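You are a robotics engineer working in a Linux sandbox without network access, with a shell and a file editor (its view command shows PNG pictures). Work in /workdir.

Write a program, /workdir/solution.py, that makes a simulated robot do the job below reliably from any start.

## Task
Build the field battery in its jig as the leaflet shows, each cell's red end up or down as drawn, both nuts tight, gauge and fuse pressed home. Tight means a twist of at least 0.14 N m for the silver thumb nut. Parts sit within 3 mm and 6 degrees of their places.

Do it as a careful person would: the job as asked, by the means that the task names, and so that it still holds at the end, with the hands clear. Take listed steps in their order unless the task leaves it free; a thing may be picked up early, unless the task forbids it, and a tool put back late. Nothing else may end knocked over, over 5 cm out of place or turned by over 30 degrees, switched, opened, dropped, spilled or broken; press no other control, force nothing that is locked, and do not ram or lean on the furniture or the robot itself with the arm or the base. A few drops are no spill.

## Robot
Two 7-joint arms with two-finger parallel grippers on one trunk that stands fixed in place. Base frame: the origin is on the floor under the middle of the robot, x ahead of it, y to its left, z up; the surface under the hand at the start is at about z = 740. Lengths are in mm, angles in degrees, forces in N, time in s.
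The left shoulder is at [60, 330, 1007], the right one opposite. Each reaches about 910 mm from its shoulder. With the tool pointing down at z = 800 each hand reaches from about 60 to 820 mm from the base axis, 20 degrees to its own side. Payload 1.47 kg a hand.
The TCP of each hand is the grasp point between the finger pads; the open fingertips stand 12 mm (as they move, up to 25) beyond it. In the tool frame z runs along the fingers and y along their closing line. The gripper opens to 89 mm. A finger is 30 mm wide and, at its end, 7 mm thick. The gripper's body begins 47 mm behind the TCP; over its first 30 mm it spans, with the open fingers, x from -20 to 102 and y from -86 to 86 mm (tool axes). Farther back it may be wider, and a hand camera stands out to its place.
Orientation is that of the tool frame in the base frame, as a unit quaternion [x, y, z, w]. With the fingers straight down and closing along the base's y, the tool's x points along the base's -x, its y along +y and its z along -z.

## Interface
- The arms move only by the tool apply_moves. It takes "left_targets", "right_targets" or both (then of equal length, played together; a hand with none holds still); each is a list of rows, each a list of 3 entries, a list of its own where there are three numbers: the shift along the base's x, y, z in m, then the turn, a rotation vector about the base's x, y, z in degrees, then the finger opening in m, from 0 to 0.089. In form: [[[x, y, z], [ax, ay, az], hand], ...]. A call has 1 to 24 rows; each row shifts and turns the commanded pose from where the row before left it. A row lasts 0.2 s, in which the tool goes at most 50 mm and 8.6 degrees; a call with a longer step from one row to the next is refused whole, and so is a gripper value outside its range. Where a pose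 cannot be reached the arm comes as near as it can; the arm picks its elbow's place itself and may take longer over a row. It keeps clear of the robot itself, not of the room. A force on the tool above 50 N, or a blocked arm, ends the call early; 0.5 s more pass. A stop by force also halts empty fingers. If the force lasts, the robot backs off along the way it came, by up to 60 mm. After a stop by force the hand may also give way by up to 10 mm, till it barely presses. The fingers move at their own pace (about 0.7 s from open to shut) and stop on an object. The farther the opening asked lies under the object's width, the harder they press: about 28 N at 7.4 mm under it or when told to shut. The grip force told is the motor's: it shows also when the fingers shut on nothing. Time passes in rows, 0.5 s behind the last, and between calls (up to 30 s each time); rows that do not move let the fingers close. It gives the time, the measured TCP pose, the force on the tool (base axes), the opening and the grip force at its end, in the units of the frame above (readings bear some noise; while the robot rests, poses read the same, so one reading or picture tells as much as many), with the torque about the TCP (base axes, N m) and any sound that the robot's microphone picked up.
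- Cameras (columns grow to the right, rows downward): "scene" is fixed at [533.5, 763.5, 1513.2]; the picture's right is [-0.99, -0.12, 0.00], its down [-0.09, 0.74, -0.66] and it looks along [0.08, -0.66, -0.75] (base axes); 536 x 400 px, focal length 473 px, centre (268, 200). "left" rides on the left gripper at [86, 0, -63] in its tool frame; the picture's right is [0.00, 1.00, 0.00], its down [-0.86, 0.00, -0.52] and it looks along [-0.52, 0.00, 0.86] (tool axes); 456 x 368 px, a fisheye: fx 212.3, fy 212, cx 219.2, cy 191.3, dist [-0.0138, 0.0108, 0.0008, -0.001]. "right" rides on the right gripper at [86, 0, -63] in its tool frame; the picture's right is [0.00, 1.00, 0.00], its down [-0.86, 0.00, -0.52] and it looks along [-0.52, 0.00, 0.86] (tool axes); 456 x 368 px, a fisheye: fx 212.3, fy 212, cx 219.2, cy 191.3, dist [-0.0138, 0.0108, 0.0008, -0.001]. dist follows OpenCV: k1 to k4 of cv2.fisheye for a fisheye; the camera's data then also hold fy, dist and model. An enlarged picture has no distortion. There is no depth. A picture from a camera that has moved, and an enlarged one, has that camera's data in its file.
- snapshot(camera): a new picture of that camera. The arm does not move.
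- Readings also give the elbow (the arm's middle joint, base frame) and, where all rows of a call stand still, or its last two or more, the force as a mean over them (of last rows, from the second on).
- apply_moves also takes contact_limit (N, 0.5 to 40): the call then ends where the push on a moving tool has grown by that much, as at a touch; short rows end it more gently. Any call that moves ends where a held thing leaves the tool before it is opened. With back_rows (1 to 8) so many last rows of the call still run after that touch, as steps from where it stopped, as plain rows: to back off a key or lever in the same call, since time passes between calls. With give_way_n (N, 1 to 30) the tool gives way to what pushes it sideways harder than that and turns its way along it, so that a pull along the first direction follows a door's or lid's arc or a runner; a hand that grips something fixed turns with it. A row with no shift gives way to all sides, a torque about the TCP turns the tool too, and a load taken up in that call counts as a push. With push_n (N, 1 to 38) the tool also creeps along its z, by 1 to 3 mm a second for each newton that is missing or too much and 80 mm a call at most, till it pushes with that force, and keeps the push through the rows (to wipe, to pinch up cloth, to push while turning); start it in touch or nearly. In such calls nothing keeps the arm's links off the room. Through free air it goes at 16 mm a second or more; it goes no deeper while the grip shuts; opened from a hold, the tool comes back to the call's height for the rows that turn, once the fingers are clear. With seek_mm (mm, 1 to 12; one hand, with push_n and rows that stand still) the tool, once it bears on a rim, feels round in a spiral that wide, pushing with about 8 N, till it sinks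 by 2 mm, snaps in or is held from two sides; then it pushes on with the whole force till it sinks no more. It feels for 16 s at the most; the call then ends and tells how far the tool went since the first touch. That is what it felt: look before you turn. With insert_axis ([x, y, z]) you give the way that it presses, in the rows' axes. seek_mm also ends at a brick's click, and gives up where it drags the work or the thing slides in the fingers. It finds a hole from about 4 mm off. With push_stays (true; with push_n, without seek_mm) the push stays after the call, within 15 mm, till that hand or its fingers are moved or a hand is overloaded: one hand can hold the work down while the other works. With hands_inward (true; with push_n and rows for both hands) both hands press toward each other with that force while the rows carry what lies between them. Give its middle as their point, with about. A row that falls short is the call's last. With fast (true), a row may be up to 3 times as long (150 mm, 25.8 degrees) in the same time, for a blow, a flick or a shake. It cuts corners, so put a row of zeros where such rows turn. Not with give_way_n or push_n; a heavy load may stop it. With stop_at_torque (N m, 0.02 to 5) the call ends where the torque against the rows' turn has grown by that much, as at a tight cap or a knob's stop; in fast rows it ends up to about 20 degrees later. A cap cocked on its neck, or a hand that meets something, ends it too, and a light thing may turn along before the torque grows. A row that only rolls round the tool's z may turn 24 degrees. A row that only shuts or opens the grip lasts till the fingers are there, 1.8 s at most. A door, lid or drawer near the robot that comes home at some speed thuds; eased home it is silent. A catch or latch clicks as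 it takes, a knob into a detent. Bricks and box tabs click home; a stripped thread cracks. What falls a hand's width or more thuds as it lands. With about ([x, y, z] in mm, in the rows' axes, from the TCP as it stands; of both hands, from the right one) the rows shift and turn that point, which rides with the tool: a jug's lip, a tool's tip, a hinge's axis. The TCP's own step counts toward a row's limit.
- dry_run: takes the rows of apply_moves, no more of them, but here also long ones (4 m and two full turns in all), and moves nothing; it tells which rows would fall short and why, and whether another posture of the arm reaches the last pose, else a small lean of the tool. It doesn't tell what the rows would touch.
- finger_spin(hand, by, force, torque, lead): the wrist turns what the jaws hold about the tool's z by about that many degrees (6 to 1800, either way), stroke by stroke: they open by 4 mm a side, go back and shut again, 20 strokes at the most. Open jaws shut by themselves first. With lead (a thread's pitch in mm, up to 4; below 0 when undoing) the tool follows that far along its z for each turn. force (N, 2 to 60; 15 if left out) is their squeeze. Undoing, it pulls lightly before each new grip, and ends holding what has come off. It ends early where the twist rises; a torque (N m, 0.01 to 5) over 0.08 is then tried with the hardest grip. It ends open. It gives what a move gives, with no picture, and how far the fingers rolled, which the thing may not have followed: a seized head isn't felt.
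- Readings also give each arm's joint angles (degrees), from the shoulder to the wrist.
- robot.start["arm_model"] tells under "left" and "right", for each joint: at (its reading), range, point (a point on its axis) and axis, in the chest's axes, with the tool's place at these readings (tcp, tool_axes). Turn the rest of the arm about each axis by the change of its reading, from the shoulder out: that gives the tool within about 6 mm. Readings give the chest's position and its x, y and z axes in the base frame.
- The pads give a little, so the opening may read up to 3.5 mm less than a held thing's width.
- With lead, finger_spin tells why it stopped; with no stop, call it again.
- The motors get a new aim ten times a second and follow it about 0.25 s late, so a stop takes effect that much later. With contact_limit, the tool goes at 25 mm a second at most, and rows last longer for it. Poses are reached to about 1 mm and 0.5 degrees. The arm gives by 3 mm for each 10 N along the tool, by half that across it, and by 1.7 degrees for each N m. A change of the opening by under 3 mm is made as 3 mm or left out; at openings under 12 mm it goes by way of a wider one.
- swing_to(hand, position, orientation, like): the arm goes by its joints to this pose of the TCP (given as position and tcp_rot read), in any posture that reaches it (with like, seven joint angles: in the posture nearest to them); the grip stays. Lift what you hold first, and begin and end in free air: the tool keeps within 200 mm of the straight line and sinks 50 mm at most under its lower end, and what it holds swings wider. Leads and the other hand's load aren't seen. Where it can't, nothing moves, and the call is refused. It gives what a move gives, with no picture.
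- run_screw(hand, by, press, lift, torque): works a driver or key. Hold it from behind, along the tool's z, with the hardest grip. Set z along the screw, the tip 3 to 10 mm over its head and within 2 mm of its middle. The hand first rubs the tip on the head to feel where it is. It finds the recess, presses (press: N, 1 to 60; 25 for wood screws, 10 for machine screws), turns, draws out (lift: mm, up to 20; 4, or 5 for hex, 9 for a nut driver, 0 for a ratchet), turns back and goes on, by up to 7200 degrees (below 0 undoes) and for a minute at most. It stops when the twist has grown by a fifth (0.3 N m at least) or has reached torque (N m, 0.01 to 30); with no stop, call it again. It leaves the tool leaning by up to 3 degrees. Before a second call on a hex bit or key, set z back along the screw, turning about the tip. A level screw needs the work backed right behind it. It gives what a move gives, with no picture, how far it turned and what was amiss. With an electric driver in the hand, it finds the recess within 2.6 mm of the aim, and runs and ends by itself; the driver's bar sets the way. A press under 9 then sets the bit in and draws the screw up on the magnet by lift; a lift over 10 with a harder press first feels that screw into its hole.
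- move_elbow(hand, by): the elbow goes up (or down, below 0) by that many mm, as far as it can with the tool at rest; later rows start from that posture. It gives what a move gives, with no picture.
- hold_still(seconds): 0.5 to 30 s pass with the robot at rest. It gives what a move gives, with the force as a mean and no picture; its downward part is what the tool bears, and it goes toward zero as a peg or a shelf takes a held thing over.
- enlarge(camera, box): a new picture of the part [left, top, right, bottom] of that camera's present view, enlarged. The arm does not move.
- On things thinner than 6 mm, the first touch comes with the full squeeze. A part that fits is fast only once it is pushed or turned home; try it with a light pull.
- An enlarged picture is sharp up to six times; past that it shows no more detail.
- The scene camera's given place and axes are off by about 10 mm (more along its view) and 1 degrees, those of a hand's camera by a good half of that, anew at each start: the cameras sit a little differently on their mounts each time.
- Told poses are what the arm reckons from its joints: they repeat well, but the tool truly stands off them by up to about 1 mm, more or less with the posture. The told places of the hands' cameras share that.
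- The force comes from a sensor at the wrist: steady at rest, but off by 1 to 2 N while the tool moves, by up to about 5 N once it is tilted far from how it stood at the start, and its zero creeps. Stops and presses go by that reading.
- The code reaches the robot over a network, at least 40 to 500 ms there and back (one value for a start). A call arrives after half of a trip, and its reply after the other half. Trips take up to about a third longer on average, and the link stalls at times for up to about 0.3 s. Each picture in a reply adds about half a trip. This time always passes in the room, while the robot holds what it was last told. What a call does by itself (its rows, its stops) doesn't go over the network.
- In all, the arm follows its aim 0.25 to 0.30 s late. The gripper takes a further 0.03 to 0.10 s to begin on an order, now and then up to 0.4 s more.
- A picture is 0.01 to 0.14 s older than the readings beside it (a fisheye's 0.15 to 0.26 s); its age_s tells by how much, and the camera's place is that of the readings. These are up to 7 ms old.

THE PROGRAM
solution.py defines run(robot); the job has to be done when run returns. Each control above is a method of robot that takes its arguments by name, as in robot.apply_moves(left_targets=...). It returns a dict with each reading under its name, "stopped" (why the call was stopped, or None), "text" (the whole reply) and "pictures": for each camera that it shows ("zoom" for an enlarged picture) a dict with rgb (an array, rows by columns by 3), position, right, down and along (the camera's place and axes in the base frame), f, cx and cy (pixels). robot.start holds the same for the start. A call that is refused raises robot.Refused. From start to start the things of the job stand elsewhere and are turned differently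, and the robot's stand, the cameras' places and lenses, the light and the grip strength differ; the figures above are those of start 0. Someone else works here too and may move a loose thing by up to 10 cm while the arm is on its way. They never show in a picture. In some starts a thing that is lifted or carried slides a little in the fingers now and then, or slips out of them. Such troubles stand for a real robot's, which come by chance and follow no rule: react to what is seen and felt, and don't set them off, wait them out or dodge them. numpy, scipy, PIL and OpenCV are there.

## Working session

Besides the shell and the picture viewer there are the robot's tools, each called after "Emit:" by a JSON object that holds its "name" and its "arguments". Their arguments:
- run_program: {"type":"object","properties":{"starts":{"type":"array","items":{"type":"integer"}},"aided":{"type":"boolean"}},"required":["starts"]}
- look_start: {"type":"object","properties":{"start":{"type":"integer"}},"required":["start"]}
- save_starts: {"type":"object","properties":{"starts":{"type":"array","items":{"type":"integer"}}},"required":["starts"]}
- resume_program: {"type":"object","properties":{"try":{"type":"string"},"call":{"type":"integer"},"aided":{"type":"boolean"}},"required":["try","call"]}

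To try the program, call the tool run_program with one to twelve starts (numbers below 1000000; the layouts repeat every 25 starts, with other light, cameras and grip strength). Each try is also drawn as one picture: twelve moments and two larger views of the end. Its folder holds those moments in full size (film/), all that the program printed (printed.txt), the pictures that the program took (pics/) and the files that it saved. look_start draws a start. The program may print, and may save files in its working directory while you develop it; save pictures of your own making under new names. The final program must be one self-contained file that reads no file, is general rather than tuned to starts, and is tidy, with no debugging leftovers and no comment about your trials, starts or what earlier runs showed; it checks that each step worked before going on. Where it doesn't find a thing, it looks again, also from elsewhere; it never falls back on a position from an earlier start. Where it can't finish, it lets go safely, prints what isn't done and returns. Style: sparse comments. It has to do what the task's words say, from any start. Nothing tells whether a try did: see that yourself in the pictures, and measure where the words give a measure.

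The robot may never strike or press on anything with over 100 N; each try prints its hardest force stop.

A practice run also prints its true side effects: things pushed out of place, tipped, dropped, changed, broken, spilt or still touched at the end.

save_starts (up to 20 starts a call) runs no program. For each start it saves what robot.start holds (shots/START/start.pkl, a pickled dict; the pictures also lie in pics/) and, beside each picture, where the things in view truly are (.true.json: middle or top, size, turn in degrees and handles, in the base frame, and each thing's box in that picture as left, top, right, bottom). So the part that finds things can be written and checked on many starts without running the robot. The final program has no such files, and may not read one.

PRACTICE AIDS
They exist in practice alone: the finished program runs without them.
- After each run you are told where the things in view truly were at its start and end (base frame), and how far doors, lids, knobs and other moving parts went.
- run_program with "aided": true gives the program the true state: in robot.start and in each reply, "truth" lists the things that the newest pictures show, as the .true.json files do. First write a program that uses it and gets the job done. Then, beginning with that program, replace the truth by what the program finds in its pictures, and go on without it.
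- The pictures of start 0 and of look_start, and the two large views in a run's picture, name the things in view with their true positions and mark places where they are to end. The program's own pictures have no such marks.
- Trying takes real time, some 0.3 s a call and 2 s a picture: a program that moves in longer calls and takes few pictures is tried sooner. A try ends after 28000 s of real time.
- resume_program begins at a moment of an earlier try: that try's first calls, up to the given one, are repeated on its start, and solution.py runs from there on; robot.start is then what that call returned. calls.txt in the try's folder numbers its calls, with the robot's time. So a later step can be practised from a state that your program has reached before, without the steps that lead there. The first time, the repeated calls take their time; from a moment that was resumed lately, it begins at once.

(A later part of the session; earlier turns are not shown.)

```bash
cd /workdir; cat src/a_geom.py src/b_view.py src/c_parts.py
```

```text
from functools import cache, cached_property

import cv2
import numpy as np
from scipy.optimize import least_squares
from scipy.spatial.transform import Rotation

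X, Y, Z = np.eye(3)


# ---------------------------------------------------------------- geometry

def rot(v):
    return Rotation.from_rotvec(np.radians(v)).as_matrix()


def rotvec(R):
    return np.degrees(Rotation.from_matrix(R).as_rotvec())


def unit(v):
    v = np.asarray(v, float)
    return v / np.maximum(np.linalg.norm(v, axis=-1, keepdims=True), 1e-9)


def norm(v):
    return float(np.linalg.norm(v))


def wrap(angle, period=360):
    return (angle + period / 2) % period - period / 2


def azimuth(v):
    return float(np.degrees(np.arctan2(v[1], v[0])))


def between(a, b):
    return float(np.degrees(np.arccos(np.clip(unit(a) @ unit(b), -1, 1))))


class Pose:
    def __init__(self, p=(0, 0, 0), R=None):
        self.p = np.array(p, float)
        self.R = np.eye(3) if R is None else np.array(R, float)

    def __matmul__(self, other):
        if isinstance(other, Pose):
            return Pose(self.p + self.R @ other.p, self.R @ other.R)
        return np.asarray(other, float) @ self.R.T + self.p

    @property
    def inv(self):
        return Pose(-self.R.T @ self.p, self.R.T)

    @property
    def yaw(self):
        return azimuth(self.R[:, 0])

    def shifted(self, d):
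        return Pose(self.p + d, self.R)

    def nudged(self, v):
        """Moved by six numbers (mm, degrees) in its own axes."""
        return self @ Pose(v[:3], rot(v[3:6]))

    def __repr__(self):
        return f"{np.round(self.p, 1).tolist()} {np.round(rotvec(self.R), 1).tolist()}"


def flat(x, y, z, yaw=0.0):
    return Pose([x, y, z], rot([0, 0, yaw]))


def tool(p, yaw=0.0, tilt=0.0):
    """Fingers down, camera on the side `yaw`; tilt swings the fingers toward the camera's side."""
    return Pose(p, rot([0, 0, yaw]) @ rot([0, -tilt, 0]) @ np.diag([1.0, -1, -1]))


# ---------------------------------------------------------------- pictures

HUES = {"red": (0, 11, 0.5), "orange": (21, 8, 0.55), "yellow": (49, 9, 0.5), "green": (130, 24, 0.22),
        "teal": (175, 16, 0.3), "blue": (220, 16, 0.3), "pink": (347, 10, 0.22)}


class View:
    """A picture with its camera. `mount` is the camera's own correction to its told place."""

    def __init__(self, pic, told, mount, fingers):
        self.rgb, self.told = pic["rgb"], told
        self.f = np.array([pic["f"], pic.get("fy", pic["f"])], float)
        self.c = np.array([pic["cx"], pic["cy"]], float) - 0.5
        self.dist = pic["dist"] if pic.get("model") == "fisheye" else None
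        self.mount, self.fingers = mount, fingers
        self.grey = np.full(3, 110.0)

    @property
    def pose(self):
        return self.told.nudged(self.mount)

    @cached_property
    def tone(self):
        return cv2.GaussianBlur(np.log(self.rgb.astype(np.float32) + 25), (0, 0), 0.7)

    @cached_property
    def colours(self):
        """How well each pixel fits each colour (0 to 1), judged against the table's grey."""
        rgb = cv2.GaussianBlur(self.rgb.astype(np.float32), (0, 0), 0.8) / self.grey.astype(np.float32)
        hue, sat, val = cv2.split(cv2.cvtColor(rgb, cv2.COLOR_RGB2HSV))

        def above(x, a, b):
            return np.clip((x - a) / (b - a), 0, 1).astype(np.float32)

        maps = {name: above(abs(wrap(hue - h)), spread + 4, spread - 2) * above(sat, s - 0.06, s + 0.06) * above(val, 0.12, 0.22)
                for name, (h, spread, s) in HUES.items()}
        maps["cell"] = np.maximum(maps["red"], maps["teal"])
        maps["grey"] = above(sat, 0.3, 0.15)
        maps["black"] = above(val, 1.3, 0.4) * above(sat * val, 0.25, 0.15)
        maps["bright"] = above(val, 1.0, 1.5) * above(sat, 0.35, 0.2)
        return maps

    def bend(self, th):
        return 1 + sum(k * th ** (2 * i + 2) for i, k in enumerate(self.dist))

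    def project(self, points, pose=None):
        q = (pose or self.pose).inv @ points
        if self.dist is None:
            return self.c + self.f * q[..., :2] / np.maximum(q[..., 2:], 1e-3)
        r = np.maximum(np.linalg.norm(q[..., :2], axis=-1, keepdims=True), 1e-9)
        th = np.arctan2(r, q[..., 2:])
        return self.c + self.f * q[..., :2] * th * self.bend(th) / r

    def ray(self, uv):
        xy = (np.asarray(uv, float) - self.c) / self.f
        z = np.ones(xy.shape[:-1] + (1,))
        if self.dist is not None:
            th = r = np.maximum(np.linalg.norm(xy, axis=-1, keepdims=True), 1e-9)
            for _ in range(5):
                th = r / self.bend(th)
            xy, z = xy * np.sin(th) / r, np.cos(th)
        return unit(np.concatenate([xy, z], -1) @ self.pose.R.T)

    def at_height(self, uv, z):
        d, eye = self.ray(uv), self.pose.p
        return eye + d * (z - eye[2]) / np.minimum(d[..., 2:], -1e-3)

    def inside(self, uv, margin=2):
        h, w = self.rgb.shape[:2]
        return np.all((uv >= margin) & (uv <= np.array([w, h]) - 1 - margin), -1)

    def unhidden(self, points, covers=()):
        eye, free = self.pose.p, np.ones(len(points), bool)
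        for cover in [*covers, *self.fingers]:
            if free.any():
                back = cover.pose.inv
                free[free] = ~cover.kind.shape.hides(back @ points[free], back @ eye)
        return free

    def uncovered(self, covers):
        """A map that is 0 where the covers or the fingers fill the picture."""
        free = np.ones(self.rgb.shape[:2], np.uint8)
        for cover in [*covers, *self.fingers]:
            for solid in cover.kind.shape.solids:
                points = cover.pose @ solid
                points = points[(self.pose.inv @ points)[:, 2] > 15]
                if len(points) > 2:
                    cv2.fillConvexPoly(free, cv2.convexHull(self.project(points).clip(-9999, 9999).astype(np.int32)), 0)
        return free

    def sample(self, image, uv):
        uv = np.asarray(uv, np.float32)
        n = uv.size // 2
        grid = np.resize(uv.reshape(-1, 2), (n // 1024 + 1, 1024, 2))
        out = cv2.remap(image, grid, None, cv2.INTER_LINEAR, borderMode=cv2.BORDER_REPLICATE)
        return out.reshape((-1,) + image.shape[2:])[:n].reshape(uv.shape[:-1] + image.shape[2:])


class Shape:
    """Edges to look for, and the boxes and upright tubes that hide them."""

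    def __init__(self, step=2.0):
        self.step = step
        self.points, self.tangents = np.zeros((0, 3)), np.zeros((0, 3))
        self.boxes, self.tubes, self.barrels = [], [], []

    def add(self, points, tangents):
        self.points = np.r_[self.points, points]
        self.tangents = np.r_[self.tangents, np.broadcast_to(tangents, np.shape(points))]
        return self

    def line(self, a, b):
        a, b = np.array(a, float), np.array(b, float)
        n = max(1, int(norm(b - a) / self.step))
        return self.add(a + (b - a) * ((np.arange(n) + 0.9) / (n + 0.8))[:, None], unit(b - a))

    def rect(self, x, y, z, lx, ly):
        c = [[x + i * lx / 2, y + j * ly / 2, z] for i, j in ((1, 1), (-1, 1), (-1, -1), (1, -1))]
        for k in range(4):
            self.line(c[k - 1], c[k])
        return self

    def circle(self, x, y, z, r):
        n = max(12, int(2 * np.pi * r / self.step))
        a = np.arange(n) * 2 * np.pi / n
        return self.add(np.c_[x + r * np.cos(a), y + r * np.sin(a), z + 0 * a], np.c_[-np.sin(a), np.cos(a), 0 * a])

    def solid(self, x, y, lx, ly, z0, z1):
        self.boxes.append(([x - lx / 2, y - ly / 2, z0], [x + lx / 2, y + ly / 2, z1]))
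        return self

    def box(self, x, y, lx, ly, z0, z1, foot=True):
        self.rect(x, y, z1, lx, ly).solid(x, y, lx, ly, z0, z1)
        if foot:
            self.rect(x, y, z0, lx, ly)
        for i in (-0.5, 0.5):
            for j in (-0.5, 0.5):
                self.line([x + i * lx, y + j * ly, z0], [x + i * lx, y + j * ly, z1])
        return self

    def tube(self, x, y, r, z0, z1, bore=0.0, sides=True):
        self.tubes.append((x, y, r, z0, z1, bore))
        if sides:
            self.barrels.append((x, y, r, z0, z1))
        return self

    def edges(self, eye):
        """Edge points and tangents, with the outlines of round parts as seen from `eye`."""
        P, T = [self.points], [self.tangents]
        for x, y, r, z0, z1 in self.barrels:
            d = eye[:2] - [x, y]
            n = max(1, int((z1 - z0) / self.step))
            z = z0 + (z1 - z0) * (np.arange(n) + 0.9) / (n + 0.8)
            for sign in (-1, 1):
                a = np.arctan2(d[1], d[0]) + sign * np.arccos(min(1.0, r / max(norm(d), 1e-6)))
                P.append(np.c_[x + r * np.cos(a) + 0 * z, y + r * np.sin(a) + 0 * z, z])
                T.append(np.tile(Z, (n, 1)))
        return np.concatenate(P), np.concatenate(T)

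    @cached_property
    def solids(self):
        """Points spread over each solid part."""
        def span(a, b):
            return np.linspace(a, b, int((b - a) / max(5.0, 1.5 * self.step)) + 2)

        parts = [np.stack(np.meshgrid(*map(span, lo, hi)), -1).reshape(-1, 3) for lo, hi in self.boxes]
        for x, y, r, z0, z1, _ in self.tubes:
            a, z = np.meshgrid(np.arange(16) * np.pi / 8, span(z0, z1))
            parts.append(np.stack([x + r * np.cos(a), y + r * np.sin(a), z], -1).reshape(-1, 3))
        return parts

    def hides(self, P, eye, shrink=0.15):
        d = eye - P
        d = np.where(abs(d) < 1e-6, 1e-6, d)
        hidden = np.zeros(len(P), bool)
        for lo, hi in self.boxes:
            a, b = (np.array(lo) + shrink - P) / d, (np.array(hi) - shrink - P) / d
            hidden |= np.minimum(a, b).max(1).clip(0) < np.maximum(a, b).min(1).clip(None, 1)
        for x, y, r, z0, z1, bore in self.tubes:
            a, b = (z0 + shrink - P[:, 2]) / d[:, 2], (z1 - shrink - P[:, 2]) / d[:, 2]
            t0, t1 = np.minimum(a, b).clip(0), np.maximum(a, b).clip(None, 1)
            o, e = P[:, :2] - [x, y], d[:, :2]
            tn = np.clip(-(o * e).sum(1) / (e * e).sum(1), t0, np.maximum(t0, t1))
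            near, r0, r1 = (np.linalg.norm(o + e * t[:, None], axis=1) for t in (tn, t0, t1))
            hidden |= (t0 < t1) & (near < r - shrink) & (np.maximum(r0, r1) > bore + shrink * (bore > 0))
        return hidden


def visible_edges(view, thing, covers=()):
    """The thing's edge points that the view can see, with their pixels and picture normals."""
    cam, shape, pose = view.pose, thing.kind.shape, thing.pose
    eye = pose.inv @ cam.p
    P, T = shape.edges(eye)
    world = pose @ P
    uv = view.project(world, cam)
    along = view.project(pose @ (P + 0.1 * T), cam) - uv
    length = np.linalg.norm(along, axis=1)
    depth = (cam.inv @ world)[:, 2]
    ok = view.inside(uv, 3) & (depth > 20) & (length > 0.012 * view.f[0] / np.linalg.norm(world - cam.p, axis=1))
    ok[ok] = ~shape.hides(P[ok], eye)
    ok[ok] = view.unhidden(world[ok], [c for c in covers if c is not thing])
    along = unit(along[ok])
    return P[ok], uv[ok], np.c_[-along[:, 1], along[:, 0]]


def edge_profile(view, uv, normal, reach):
    """Edge strength along each normal, in half pixels from -reach to reach."""
    s = np.arange(-2 * reach - 2, 2 * reach + 3) / 2
    side = np.c_[normal[:, 1], -normal[:, 0]]
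    line = uv[:, None] + normal[:, None] * s[:, None]
    tone = sum(view.sample(view.tone, line + k * side[:, None]) for k in (-1.5, 0, 1.5)) / 3
    return s[1:-1], np.linalg.norm(tone[:, 2:] - tone[:, :-2], axis=-1)


def match_edges(view, uv, normal, reach, least=0.02):
    """Offset of the likeliest edge from each pixel, and a weight (0 where there is none)."""
    s, g = edge_profile(view, uv, normal, reach)
    mid = g[:, 1:-1]
    peak = (mid >= g[:, :-2]) & (mid > g[:, 2:]) & (mid > least)
    merit = np.where(peak, np.sqrt(mid) * np.exp(-0.5 * (s[1:-1] / (0.6 * reach)) ** 2), 0)
    k, i = merit.argmax(1), np.arange(len(uv))
    a, b, c = g[i, k], g[i, k + 1], g[i, k + 2]
    offset = s[k + 1] + 0.25 * (a - c) / np.minimum(a - 2 * b + c, -1e-6)
    found = merit[i, k] > 0
    return np.where(found, offset, 0), np.where(found, np.minimum(1, b / 0.1), 0)


# ---------------------------------------------------------------- the parts

TABLE = 740.0
STUD = 86.0
CUPS = [(36.0 * i, 31.0 * j) for i in (-1.5, -0.5, 0.5, 1.5) for j in (0.5, -0.5)]
UPRIGHT, OVERTURNED = np.eye(3), rot([180, 0, 0])
ON_SIDE, ON_END = rot([90, 0, 0]), rot([0, 90, 0])


class Kind:
    """A part in its own axes: z up and from 0, as it sits in the battery (a cell with its red end up)."""

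    def __init__(self, name, shape, size, colour=None, turns=2, marks=(), rests=(UPRIGHT,), patch=None):
        self.name, self.shape, self.size, self.colour = name, shape, np.array(size, float), colour
        self.turns, self.marks, self.rests = turns, marks, rests
        self.middle = Z * size[2] / 2
        self.patch = np.array(patch or (self.middle, size), float)
        self.low, self.high = (np.array([f(s, 0) for s in shape.solids]) for f in (np.min, np.max))
        self.cloud = np.concatenate(shape.solids)

    def resting(self, rest, x, y, yaw, level=TABLE):
        R = rot([0, 0, yaw]) @ rest
        return Pose(np.array([x, y, level + abs(R[2]) @ self.size / 2]) - R @ self.middle, R)

    def likenesses(self):
        return [flat(0, 0, 0, 360 * i / self.turns) for i in range(self.turns)]


def jig_kind():
    s = Shape().rect(0, 0, 7.1, 199, 61).rect(0, 0, 7.1, 226, 84).solid(0, 0, 226, 84, 0, 7)
    for x, y in CUPS:
        s.circle(x, y, 21, 13.1).circle(x, y, 21, 9.35).circle(x, y, 8.3, 6.25).tube(x, y, 13.1, 8, 21, 9.35, False)
    for x in (-STUD, STUD):
        s.tube(x, 0, 6.85, 8, 59).circle(x, 0, 59, 6.85).tube(x, 0, 2.45, 59, 108).circle(x, 0, 108, 2.0)
    return Kind("jig", s, (226, 84, 21), marks=[((-86, -20, 16), "yellow")])


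def cell_kind():
    s = Shape(1.5).tube(0, 0, 9.05, 0.5, 64.1)
    for z, r in ((0, 7.1), (0.6, 9.08), (52.5, 9.05), (64, 9.1), (64.75, 4.45), (65, 3.1)):
        s.circle(0, 0, z, r)
    marks = []
    for d in (X, Y, -X, -Y):
        marks += [(6.7 * d + 64.1 * Z, "red"), (9.1 * d + 58 * Z, "red"), (3 * d - 0.1 * Z, "grey")]
        marks += [(9.1 * d + z * Z, "teal") for z in (8, 25, 42)]
    return Kind("cell", s, (18, 18, 65), "cell", 24, marks, (UPRIGHT, OVERTURNED, ON_END))


def frame_kind():
    s = Shape().solid(0, 0, 158, 58, 0, 6)
    for x, y in CUPS:
        s.circle(x, y, 13.2, 13.2).circle(x, y, 13.2, 9.6)
    for x in (-STUD, STUD):
        s.circle(x, 0, 13.2, 2.7).circle(x, 0, 13.2, 8.4).tube(x, 0, 8.4, 0, 13.2, 2.7, False)
    for x, size in ((-54, 27), (54, 27), (0, 63)):
        s.rect(x, 0, 17.2, size, 58).rect(x, 0, 17.2, size - 3, 55)
        for j in (-1, 1):
            s.solid(x, j * 28.25, size, 1.5, 0, 17.2).solid(x + j * (size / 2 - 0.75), 0, 1.5, 58, 0, 17.2)
    return Kind("frame", s, (160, 58, 17.2), "orange", marks=[((x, 0, 13.2), "orange") for x in (-91.5, 91.5)])


def block_kind(colour, length):
    s, size = Shape(1.5).box(0, 0, length + 0.1, 52.1, 0.3, 13.8), (length, 52, 14)
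    marks = [((x, y, 14), colour) for x in (-7, 7) for y in (-16, 16)] + [((0, y, 14), "bright") for y in (-3, 3) if length < 30]
    if colour == "black":
        return Kind("black block", s, size, "bright", 2, marks, patch=((0, 0, 14), (10, 5, 0)))
    return Kind(colour + " block", s, size, colour, 2, marks)


def lid_kind():
    s = Shape().box(0, 0, 196, 44, 0, 9.1).box(-36, 0, 18, 5.6, 9.1, 17).rect(-36, 0, 17, 16, 3.2)
    for j in (-1, 1):
        s.circle(j * STUD, 0, 9.1, 2.8).box(22, 8 * j, 26.5, 5.3, 9.1, 17.3).rect(22, 8 * j, 17.3, 23.8, 3)
    marks = [((x, y, 17.2), "red") for x in (-42, -36, -30) for y in (-2, 2)]
    return Kind("lid", s, (196, 44, 9.1), "red", 1, marks, patch=((-36, 0, 13), (19, 9, 8)))


def nut_kind():
    s = Shape(1.0).tube(0, 0, 10.7, 0, 12, 2.8)
    for z in (0, 12):
        s.circle(0, 0, z, 10.7).add(*Shape(0.3).circle(0, 0, z, 2.8).edges(Z))
    return Kind("nut", s, (21.4, 21.4, 12), "bright", 24, [((0, 0, z), "black") for z in (0, 12)])


def gauge_kind():
    s = Shape(1.0).box(0, 0, 40, 26, 6.5, 18.5).rect(-5.1, 0, 18.9, 24.3, 12.2).circle(14, 0, 19.9, 3.05)
    s.solid(0, 8, 22, 2, 0, 6.5).solid(0, -8, 22, 2, 0, 6.5)
    return Kind("gauge", s, (40, 26, 18.5), "green", 1, [((14, 0, 19.9), "bright")])


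def fuse_kind():
    s = Shape(1.0).box(0, 0, 19, 6, 7, 20)
    for x in (-4.7, 4.7):
        s.solid(x, 0, 5.5, 0.8, 0, 7).line([x - 2.75, 0, 0], [x + 2.75, 0, 0])
        s.line([x - 2.75, 0, 0], [x - 2.75, 0, 7]).line([x + 2.75, 0, 0], [x + 2.75, 0, 7])
    marks = [((x, y, z), "yellow") for x in (-6, 6) for y in (-3, 3) for z in (10, 17)]
    marks += [((x, y, 2), "grey") for x in (-4.7, 4.7) for y in (-0.5, 0.5)]
    return Kind("fuse", s, (19, 6, 20), "yellow", 2, marks, (ON_SIDE,), ((0, 0, 13.5), (19, 6, 13)))


def rack_kind():
    s = Shape().box(0, 0, 83, 155, 0, 6)
    for x in (-24, 24):
        for y in (-60, -20, 20, 60):
            s.circle(x, y, 21, 13).circle(x, y, 21, 10.5).tube(x, y, 13, 6, 21, 10.5, False)
    return Kind("rack", s, (83, 155, 6), "bright")


def tray_kind():
    s = Shape().box(0, 0, 60, 100, 0, 4).box(0, 25, 33, 29, 4, 12).box(0, -29, 25, 13, 4, 12)
    return Kind("tray", s, (60, 100, 4), "pink", 1)


JIG, CELL, FRAME, LID, NUT = jig_kind(), cell_kind(), frame_kind(), lid_kind(), nut_kind()
RED, BLUE, BLACK = block_kind("red", 23), block_kind("blue", 59), block_kind("black", 23)
GAUGE, FUSE, RACK, TRAY = gauge_kind(), fuse_kind(), rack_kind(), tray_kind()
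LEAFLET = Kind("leaflet", Shape(8.0).box(0, 1, 420, 2, 0, 297), (420, 2, 297))
COUNTS = {FRAME: 1, LID: 1, BLUE: 1, RED: 1, GAUGE: 1, FUSE: 1, CELL: 8, BLACK: 1, NUT: 2}


class Thing:
    def __init__(self, kind, pose):
        self.kind, self.pose = kind, pose

    @property
    def middle(self):
        return self.pose @ self.kind.middle

    @property
    def extent(self):
        return abs(self.pose.R) @ self.kind.size

    @property
    def cloud(self):
        return self.pose @ self.kind.cloud

    @property
    def bottom(self):
        k = self.kind
        return self.pose.p[2] + np.minimum(k.low * self.pose.R[2], k.high * self.pose.R[2]).sum(1).min()

    def gap(self, points, far=25.0):
        """Distance from this thing's boxes to the nearest of the points."""
        low, high, p = self.kind.low, self.kind.high, self.pose.inv @ points
        p = p[np.all((p > low.min(0) - far) & (p < high.max(0) + far), 1), None]
        return min(far, np.sqrt((np.maximum(low - p, p - high).clip(0) ** 2).sum(-1).min(initial=far ** 2)))


def tip_depth(opening):
    """How far the fingertips stand beyond the TCP."""
    return np.sqrt(3600 - (opening / 2 - 7) ** 2) - 35


@cache
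def hand_kind(opening, whole=True):
    """The gripper (if whole, with its camera and the wrist) as boxes in the tool's axes."""
    s, w, t = Shape(5.0), opening / 2, tip_depth(opening)
    for j in (-1, 1):
        s.solid(0, j * (w + 3.5), 32, 7, t - 40, t).solid(0, j * (w + 10), 18, 7, t - 46, t - 6)
        s.solid(0, j * (w + 13), 28, 14, t - 56, t - 38).solid(0, j * (w + 24), 28, 22, t - 64, t - 47)
        s.solid(0, j * (w + 32), 28, 28, t - 84, t - 57)
    s.solid(0, 0, 52, 104, -70, -44)
    if whole:
        s.solid(0, 0, 74, 108, -150, -70).solid(-44, 0, 28, 60, -120, -80).solid(0, 0, 92, 92, -290, -150)
        s.solid(94, 0, 40, 44, -92, -58).solid(60, 0, 60, 24, -135, -85)
    return Kind("hand", s, (0, 0, 0))
```

```bash
cd /workdir; cat src/d_arm.py src/e_find.py
```

```text
# ---------------------------------------------------------------- the arms

OPEN = 89.0
REACH = 642.0
CAMERA = Pose([86.2, 0, -63.1], rot([0, -31.1, 0]) @ rot([0, 0, 90]))


class Trouble(Exception):
    pass


class Slipped(Trouble):
    def __init__(self, part):
        super().__init__(f"the {part.kind.name} slipped out of the fingers")
        self.part = part


class Link:
    """Passes calls to the robot and keeps the newest readings."""

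    def __init__(self, robot):
        self.robot, self.state = robot, dict(robot.start)

    def call(self, name, **arguments):
        try:
            reply = getattr(self.robot, name)(**arguments)
        except self.robot.Refused as refusal:
            raise Trouble(f"{name} was refused: {refusal}")
        if "left_position" in reply:
            self.state = reply
        return reply


class Arm:
    def __init__(self, link, side):
        self.link, self.side = link, side
        self.sign = 1 if side == "left" else -1
        start = link.robot.start
        model = start["arm_model"][side]
        chest = Pose(start["chest position"], Rotation.from_matrix(np.array(start["chest axes"]).T).as_matrix())
        self.q_ref = np.array(model["at"])
        self.low, self.high = np.array(model["range"]).T
        self.points, self.axes = chest @ model["point"], unit(np.array(model["axis"]) @ chest.R.T)
        self.tcp_ref = chest @ Pose(model["tcp"], Rotation.from_matrix(np.array(model["tool_axes"]).T).as_matrix())
        self.shoulder = self.points[0]
        self.mount, self.lens = np.zeros(6), start["pictures"][side]
        self.opening = OPEN
        self.load = None
        self.aim = self.pose

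    def reading(self, name):
        return np.array(self.link.state[f"{self.side}_{name}"], float)

    @property
    def pose(self):
        return Pose(self.reading("position"), Rotation.from_quat(self.reading("tcp_rot")).as_matrix())

    @property
    def width(self):
        return float(self.reading("gripper_width"))

    @property
    def force(self):
        return self.reading("mean force" if self.side + "_mean force" in self.link.state else "wrist_force")

    def carried(self, pose=None):
        return Thing(self.load.kind, (pose or self.pose) @ self.load.hold.inv)

    def forward(self, q):
        turns = Rotation.from_rotvec(self.axes * np.radians(q - self.q_ref)[:, None]).as_matrix()
        R, t, points, axes = np.eye(3), np.zeros(3), np.empty((7, 3)), np.empty((7, 3))
        for i in range(7):
            points[i], axes[i] = R @ self.points[i] + t, R @ self.axes[i]
            t = t + R @ (self.points[i] - turns[i] @ self.points[i])
            R = R @ turns[i]
        return Pose(t, R) @ self.tcp_ref, points, axes

    def stretch(self, pose):
        """Least distance from the shoulder to the wrist's centre; the arm is straight at 649."""
        s = pose.inv @ self.shoulder + [0, 0, 247]
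        return float(np.hypot(np.hypot(s[0], s[1]) - 76, s[2]))

    def attitude(self, pose):
        """The tool's lean from the vertical (a rotation vector), and its twist from camera-outward."""
        lean = unit(np.cross(-Z, pose.R[:, 2])) * between(-Z, pose.R[:, 2])
        return lean, wrap(azimuth(rot(-lean) @ pose.R[:, 0]) - azimuth(pose.p - self.shoulder))

    def within_reach(self, pose):
        return 200 < self.stretch(pose) < REACH and abs(self.attitude(pose)[1]) < 160

    def posture(self, pose):
        """Joint angles with the elbow up that reach the pose, or None."""
        heading = azimuth(pose.p - 247 * pose.R[:, 2] - self.shoulder)
        lean = np.degrees(np.arcsin(np.clip(pose.R[:, 2] @ rot([0, 0, heading]) @ X, -1, 1)))
        liked = np.array([-self.sign * heading, 20, 0, 95, 0, 65 - lean, self.sign * self.attitude(pose)[1]])
        q = liked.copy()
        for i in range(40):
            now, points, axes = self.forward(q)
            error = np.r_[(pose.p - now.p) / 300, np.radians(rotvec(pose.R @ now.R.T))]
            if i > 8 and norm(error) < 1e-3:
                return q
            J = np.r_[np.cross(axes, now.p - points).T / 300, axes.T]
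            Ji = J.T @ np.linalg.inv(J @ J.T + 1e-4 * np.eye(6))
            step = np.degrees(Ji @ error) + (i < 8) * 0.4 * (np.eye(7) - Ji @ J) @ (liked - q)
            q = np.clip(q + step * min(1, 25 / max(abs(step).max(), 1e-9)), self.low + 10, self.high - 10)
        return None

    def glide(self, a, b):
        """Poses on the way from a to b that never wind the wrist past its end."""
        (lean_a, twist_a), (lean_b, twist_b) = self.attitude(a), self.attitude(b)
        head_a, head_b = azimuth(a.p - self.shoulder), azimuth(b.p - self.shoulder)
        turn = twist_b - twist_a + wrap(head_b - head_a)
        n = int(max(norm(b.p - a.p) / 40, np.hypot(norm(lean_b - lean_a), turn) / 7.5)) + 1
        return [Pose(a.p + s * (b.p - a.p), rot(lean_a + s * (lean_b - lean_a)) @ tool(a.p, head_a + twist_a + s * turn).R)
                for s in np.arange(1, n + 1) / n]

    def rows(self, path, step=45.0, turn=8.4):
        rows, at = [], self.aim
        for goal in path:
            d, w = goal.p - at.p, rotvec(goal.R @ at.R.T)
            n = int(max(norm(d) / step, norm(w) / turn)) + 1
            rows += [[(d / n / 1000).tolist(), (w / n).tolist(), self.opening / 1000]] * n
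            at = goal
        return rows

    def still(self, n):
        return [[[0, 0, 0], [0, 0, 0], self.opening / 1000]] * n

    def call(self, name, **arguments):
        reply = self.link.call(name, hand=self.side, **arguments)
        self.aim = self.pose
        return reply

    def play(self, rows, loaded=False, **options):
        """Run the rows, keeping track of the commanded pose, round which the true one scatters."""
        for i in range(0, len(rows), 24):
            reply = self.link.call("apply_moves", **{self.side + "_targets": rows[i:i + 24]}, **options)
            for shift, turn, _ in rows[i:i + 24]:
                self.aim = Pose(self.aim.p + 1000 * np.array(shift), rot(turn) @ self.aim.R)
            if reply["stopped"] or "push_n" in options:
                self.aim = self.pose
                break
            if not loaded:
                off = self.aim.inv @ self.pose
                self.aim = self.aim.nudged(np.r_[off.p, rotvec(off.R)] * (0.25 if self.at(self.aim, 1.5) else 1))
        self.check_grip()
        return reply

    def check_grip(self):
        if self.load and self.width < self.load.width - 3:
            part, self.load = self.carried(), None
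            raise Slipped(part)

    def move(self, *path, step=45.0, rest=0, **options):
        return self.play(self.rows(path, step) + self.still(rest), **options)

    def at(self, pose, within=3.0):
        return norm(self.pose.p - pose.p) < within and norm(rotvec(self.pose.R @ pose.R.T)) < within

    def grip(self, opening):
        self.opening = float(np.clip(opening, 0, OPEN))
        return self.play(self.still(1))

    def close_on(self, width):
        """Grip hard; true if the fingers meet something of that width."""
        self.grip(width - 12)
        self.play(self.still(2))
        return abs(self.width - width + 1) < 3

    def bear_down(self, force, deepest):
        """Push straight down with this force, yielding sideways, then ease off; true if the force came."""
        self.play(self.still(3))
        free, push = self.force, np.zeros(3)
        for _ in range(20):
            if push[2] < force and self.pose.p[2] > deepest:
                self.move(self.aim.shifted([*0.25 * push[:2], -np.clip(0.3 * (force - push[2]), 1, 3)]), rest=3, loaded=True)
                push = self.force - free
                log(f"{self.pose.p[2] - deepest:.1f}:{push[2]:.0f}/{norm(push[:2]):.0f}")
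        self.move(self.pose, step=4, rest=2)
        return push[2] >= force

    def is_anchored(self, force):
        """Try what the fingers hold with a light pull."""
        start = self.pose
        self.move(start, rest=2)
        held = self.move(start.shifted(Z * 2.5 * force), step=0.5, contact_limit=force)["stopped"]
        self.move(start)
        return bool(held)

    def let_go(self, opening):
        self.load = None
        self.grip(opening)

    def swing(self, pose):
        q = self.posture(pose)
        like = {} if q is None else {"like": q.tolist()}
        self.call("swing_to", position=pose.p.tolist(), orientation=Rotation.from_matrix(pose.R).as_quat().tolist(), **like)

    def view(self, picture):
        return View(picture, self.pose @ CAMERA, self.mount, [Thing(hand_kind(round(self.width + 1), False), self.pose)])

    def snapshot(self):
        return self.view(self.link.call("snapshot", camera=self.side)["pictures"][self.side])

    def zoom(self, points, margin=6):
        """An enlarged picture that holds these points as far as the camera sees them."""
        h, w = self.lens["rgb"].shape[:2]
        uv = np.clip(self.view(self.lens).project(np.atleast_2d(points)), 20, [w - 20, h - 20])
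        middle, half = (uv.min(0) + uv.max(0)) / 2, np.maximum((uv.max(0) - uv.min(0)) / 2 + margin, 35)
        box = np.clip(np.r_[middle - half, middle + half], 0, [w, h, w, h])
        return self.view(self.link.call("enlarge", camera=self.side, box=[int(round(b)) for b in box])["pictures"]["zoom"])

# ---------------------------------------------------------------- finding things

ON_TABLE = (20, 20, 0, 0, 0, 20)
BENCH = ((-490, 350), (-300, 240))


def settle(views, thing, slack=ON_TABLE, reaches=(6, 4, 3, 2, 2), covers=(), axes=UPRIGHT, mount=None):
    """Fit the thing's pose (and a camera's mount) to the edges in the views.

    `slack` is how far it may be off along and about `axes`, in mm and degrees.
    """
    start, pivot = thing.pose, Pose(thing.middle, axes)
    scale = np.r_[slack, [] if mount is None else [10, 10, 10, 0.7, 0.7, 0.7]]
    x = np.r_[np.zeros(6), [] if mount is None else mount / scale[6:]]
    free = np.flatnonzero(scale)

    def place(x):
        thing.pose = pivot.nudged(x[:6] * scale[:6]) @ pivot.inv @ start
        if mount is not None:
            mount[:] = x[6:] * scale[6:]

    for reach in reaches:
        matches, weights = [], []
        for view in views:
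            P, uv, normal = visible_edges(view, thing, covers)
            if len(P):
                offset, weight = match_edges(view, uv, normal, reach)
                matches.append((view, P, uv + normal * offset[:, None], normal))
                weights.append(weight)
        if not matches:
            break

        def misfit(x):
            place(x)
            return np.concatenate([((v.project(thing.pose @ P) - uv) * n).sum(1) for v, P, uv, n in matches])

        e, step = misfit(x), np.zeros(len(free))
        J = np.array([(misfit(x + 1e-3 * np.eye(len(x))[i]) - e) / 1e-3 for i in free]).T
        for _ in range(6):
            w = 0.3 * np.concatenate(weights) / (1 + ((e + J @ step) / (0.3 * reach)) ** 2)
            step = -np.linalg.solve(J.T @ (J * w[:, None]) + np.eye(len(free)), J.T @ (w * e) + x[free])
        x[free] += step
        place(x)
    return thing


def agreement(views, thing, covers=(), within=1.0):
    """The share of the thing's visible edges that the pictures show."""
    hits = [[0.0] * 5]
    for view in views:
        P, uv, normal = visible_edges(view, thing, covers)
        if len(P):
            offset, weight = match_edges(view, uv, normal, 3)
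            hits.append((abs(offset) < within) * np.clip(2.5 * weight, 0, 1))
    return float(np.mean(np.concatenate(hits)))


def markings(views, thing, covers=()):
    """How well the thing's coloured marks show where they should."""
    shown = []
    for view in views:
        for point, colour in thing.kind.marks:
            p = thing.pose @ [point]
            uv = view.project(p)
            if view.inside(uv)[0] and view.unhidden(p, [thing, *covers])[0]:
                shown.append(view.sample(view.colours[colour], uv)[0])
    return float(np.mean(shown)) if shown else 0.5


def grid(x, y, z, cell):
    return np.stack(np.meshgrid(np.arange(*x, cell), np.arange(*y, cell), [z], indexing="ij"), -1)[:, :, 0]


def outline(lx, ly, yaw, cell, rounded=False):
    """A small map of the distance outside a rectangle or circle, and of the side (0 to 3) each point is on."""
    s = np.arange(-(n := int(np.hypot(lx, ly) / 2 / cell + 20 / cell)), n + 1) * cell
    p = np.stack(np.meshgrid(s, s, indexing="ij"), -1) @ rot([0, 0, yaw])[:2, :2]
    dx, dy = abs(p[..., 0]) - lx / 2, abs(p[..., 1]) - ly / 2
    side = np.where(dx > dy, p[..., 0] > 0, 2 + (p[..., 1] > 0))
    return np.linalg.norm(p, axis=-1) - lx / 2 if rounded else np.maximum(dx, dy), side


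def mean_over(image, mask):
    return cv2.filter2D(image, -1, mask.astype(np.float32) / mask.sum(), borderType=cv2.BORDER_CONSTANT)


def spot_jig(view, near=(600, 0), half=520, cell=3.0, yaws=range(-180, 0, 3)):
    """The wooden ring round a dark middle, with a score."""
    places = grid(*((c - half - 130, c + half + 130) for c in near[:2]), TABLE + 7, cell)
    uv = view.project(places)
    rgb = view.sample(view.rgb, uv).astype(np.float32) * view.inside(uv)[..., None]
    warm = np.log((rgb[..., 0] + 15) / (rgb[..., 2] + 15)).clip(-0.3, 0.8)
    found = []
    for yaw in yaws:
        d, side = outline(212, 72, yaw, cell)
        ring = np.minimum(*(mean_over(warm, (abs(d) < 4) & (side == i)) for i in (2, 3)))
        score = ring - np.maximum(mean_over(warm, d < -9), mean_over(warm, abs(d - 14) < 4))
        k = np.unravel_index(score.argmax(), score.shape)
        found.append((float(score[k]), flat(*places[k][:2], TABLE, yaw)))
    return max(found, key=lambda f: f[0])


def take_grey(view, jig):
    """Set the view's white balance from the bare table in it."""
    uv = view.project(jig @ grid((-480, 310), (-280, 120), 0, 5.0)).reshape(-1, 2)
    rgb = view.sample(view.rgb, uv[view.inside(uv)]).astype(float) + 1
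    plain = (rgb.max(1) < 1.45 * rgb.min(1)) & (rgb.min(1) > 35)
    if plain.sum() > 20:
        view.grey = np.median(rgb[plain], axis=0)
    return view


def spot_leaflet(views, jig):
    """The pale sheet that leans behind the jig."""
    x, y = np.meshgrid(np.arange(-260, 261, 10), np.arange(70, 280, 5))
    places = np.stack([x, y, 0 * x], -1).reshape(-1, 1, 3)
    along = np.linspace(-200, 200, 14)
    inner = [[a, 0, 6] for a in along] + [[a, 0, h] for a in (-204, 204) for h in (20, 50, 80)]
    outer = [[a, -8, 0] for a in along] + [[a, 0, h] for a in (-222, 222) for h in (20, 50, 80)]
    found = []
    for yaw in range(-40, 41, 2):
        R, score = rot([0, 0, yaw]) @ rot([-30, 0, 0]), 0
        for view in views:
            a, b = (view.project(jig @ (places + np.array(p) @ R.T)) for p in (inner, outer))
            step = view.sample(view.colours["bright"], a) - view.sample(view.colours["bright"], b)
            score = score + (step * view.inside(a) * view.inside(b)).mean(1)
        found.append((score.max(), jig @ Pose(places[score.argmax(), 0], R)))
    return Thing(LEAFLET, max(found, key=lambda f: f[0])[1])


def colour_plan(views, colour, places, heights, covers):
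    """How much of the colour shows over each place; tall things count most where seen from the side."""
    total, count = 0, 1e-6
    for view in views:
        free = view.uncovered(covers)
        for h in heights:
            p = places + Z * h
            uv, ray = view.project(p), p - view.pose.p
            weight = view.inside(uv) * view.sample(free, uv) * (ray @ view.pose.R[:, 2] > 20)
            distance = np.linalg.norm(ray, axis=-1)
            if len(heights) > 1:
                weight = weight * (view.f[0] / distance) ** 2 * np.clip(np.hypot(*ray.T[:2]).T / distance - 0.25, 0.01, 0.3)
            else:
                weight = weight * (view.f[0] * ray[..., 2] / distance ** 2) ** 4
            total, count = total + weight * view.sample(view.colours[colour], uv), count + weight
    return np.where(count > 2e-6, total / count, 0.35 * (colour == "black")).astype(np.float32)


def height_under(point, things):
    """How far the rack or the tray raises what stands at this point."""
    under = [t for t in things if t.kind in (RACK, TRAY) and np.all(abs(t.pose.inv @ point)[:2] < t.kind.size[:2] / 2)]
    return max([t.kind.size[2] for t in under], default=0.0)


def candidates(views, kind, rest, region, covers, taken, most, cell=2.0):
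    """Poses in which the kind's colour fills the outline of its coloured patch, with scores."""
    frame, xs, ys = region
    places = frame @ grid(xs, ys, 0, cell)
    lx, ly, lz = abs(rest) @ kind.patch[1]
    level = (kind.resting(rest, 0, 0, 0, 0) @ kind.patch[0])[2]
    rounded = kind.turns > 2 and abs(rest[2, 2]) > 0.5
    plan = colour_plan(views, kind.colour, places, np.linspace(6, lz - 4, 6) if lz > 40 else [level + 0.3 * lz],
                       [c for c in covers if c.kind not in (RACK, TRAY)])
    yaws, scores = [0] if rounded else np.arange(0, 180, 4 if lx > 100 else 10), []
    for yaw in yaws:
        d, side = outline(lx, ly, yaw, cell, rounded)
        round_it = np.sort([mean_over(plan, (abs(d - 6) < 2.5) & (side == i)) for i in range(4)], 0)
        scores.append(mean_over(plan, d < -1) - (round_it[2] + round_it[3]) / 2)
    score, turn = np.max(scores, 0), np.argmax(scores, 0)
    found = []
    while len(found) < most and score.max() > 0.04:
        k = np.unravel_index(score.argmax(), score.shape)
        pose = kind.resting(rest, 0, 0, frame.yaw + yaws[turn[k]])
        pose = pose.shifted((places[k] - pose @ kind.patch[0]) * [1, 1, 0] + Z * height_under(places[k], covers))
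        if not any(overlap(Thing(kind, pose), other) for other in taken):
            found.append((float(score[k]), pose))
        score[np.linalg.norm(places - places[k], axis=-1) < min(20, 0.5 * min(lx, ly) + 7)] = 0
    return found


def sweep(view, thing, turns, span, covers=(), axes=UPRIGHT):
    """Turn the thing about the last of the axes and shift it along the others, to where its edges are strongest."""
    pivot, start, best = Pose(thing.pose @ thing.kind.patch[0], axes), thing.pose, (-1, thing.pose)
    pixel = norm(view.pose.p - pivot.p) / view.f[0]
    step = max(1.5 * pixel, span / 7)
    shifts = grid((-span, span + 0.01), (-span, span + 0.01), 0, step).reshape(-1, 1, 3) @ axes.T
    for turn in turns:
        thing.pose = pivot.nudged([0, 0, 0, 0, 0, turn]) @ pivot.inv @ start
        P, _, normal = visible_edges(view, thing, covers)
        if len(P) > 5:
            some = slice(None, None, len(P) // 150 + 1)
            uv, across = view.project(thing.pose @ P[some] + shifts), normal[some] * step / pixel
            change = view.sample(view.tone, uv + across) - view.sample(view.tone, uv - across)
            strength = np.sqrt(np.minimum(np.linalg.norm(change, axis=-1), 0.5)).mean(1)
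            if strength.max() > best[0]:
                best = (strength.max(), thing.pose.shifted(shifts[strength.argmax(), 0]))
    thing.pose = best[1]
    return thing


class Load:
    """A part in the fingers; `hold` is the tool's pose in the part's axes."""

    def __init__(self, arm, thing, view):
        self.arm, self.kind, self.width = arm, thing.kind, arm.width
        self.hold = thing.pose.inv @ arm.pose
        shown = self.refit(view, Thing(thing.kind, thing.pose))
        self.shown, self.fit = arm.pose.inv @ shown.pose, agreement([view], shown, (), 2)

    def refit(self, view, thing):
        return settle([view], thing, (4, 4, 0.2, 0.2, 0.2, 4), (6, 4, 3, 2, 2), (), self.arm.pose.R @ ON_SIDE)

    def check(self, view):
        """Follow the part if the picture shows that it has slid between the pads since it was gripped."""
        tcp = self.arm.pose
        part = Thing(self.kind, tcp @ self.shown)
        before = agreement([view], part, (), 2)
        log(f"m{before / self.fit:.2f}")
        if before < 0.8 * self.fit:
            self.refit(view, sweep(view, part, np.linspace(-12, 12, 13), 8, (), tcp.R @ ON_SIDE))
            log(f">{agreement([view], part, (), 2) / self.fit:.2f}")
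            if agreement([view], part, (), 2) > before + 0.12:
                log("SLID", (tcp.inv @ part.middle - self.shown @ self.kind.middle).round(1), rotvec(tcp.R.T @ part.pose.R @ self.shown.R.T).round())
                self.hold = self.hold @ self.shown @ part.pose.inv @ tcp
                self.shown = tcp.inv @ part.pose


def seeing(views, point, most=3):
    """The sharpest views of this point, one from each standpoint."""
    good = []
    for v in sorted(views, key=lambda v: norm(v.pose.p - point) / v.f[0]):
        fresh = all(norm(v.told.p - other.told.p) > 20 for other in good)
        if fresh and v.inside(v.project(point), 15) and (v.pose.inv @ point)[2] > 20 and v.unhidden(point[None])[0]:
            good.append(v)
    return good[:most]


def find(views, kind, region, covers, most=1, taken=()):
    """Up to `most` things of this kind, the surest first."""
    found = []
    for rest in kind.rests:
        for score, pose in candidates(views, kind, rest, region, covers, taken, 2 * most + (8 if kind is BLACK else 3)):
            shown = seeing(views, pose @ kind.middle)
            if not shown:
                continue
            rounded = kind.turns > 2 and rest is not ON_END
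            turns = [0] if rounded else np.arange(-30, 31, 1.5) if kind in (LID, BLACK) else np.arange(-10, 11, 2.5)
            for half in (0, 180) if kind.turns == 1 or abs(rest[2, 2]) < 0.5 else (0,):
                thing = sweep(shown[0], Thing(kind, pose), np.add(turns, half), 7 if kind in (CELL, BLACK) else 4, covers)
                settle(shown[:1], thing, (5, 5, 0.3 if kind.size[0] > 100 else 1.5, 0, 0, 5), (4, 3, 2), covers)
                fit, marks = agreement(shown[:1], thing, covers, 1.3), markings(shown[:2], thing, covers)
                found.append((fit + score + 0.5 * marks, fit, thing, score, marks))
    things = []
    for sure, fit, thing, score, marks in sorted(found, key=lambda f: -f[0]):
        if sure > 1.25 and len(things) < most and not any(overlap(thing, other) for other in [*things, *taken]):
            log(f"{kind.name[:3]}{sure:.2f}")
            things.append(thing)
    return things


def overlap(a, b):
    """Whether the middle of either lies over the other."""
    def over(a, b):
        p = b.pose.inv @ np.r_[a.middle[:2], b.middle[2]] - b.kind.middle
        return np.all(abs(p) < b.kind.size / 2 + 4)

    return over(a, b) or over(b, a)
```

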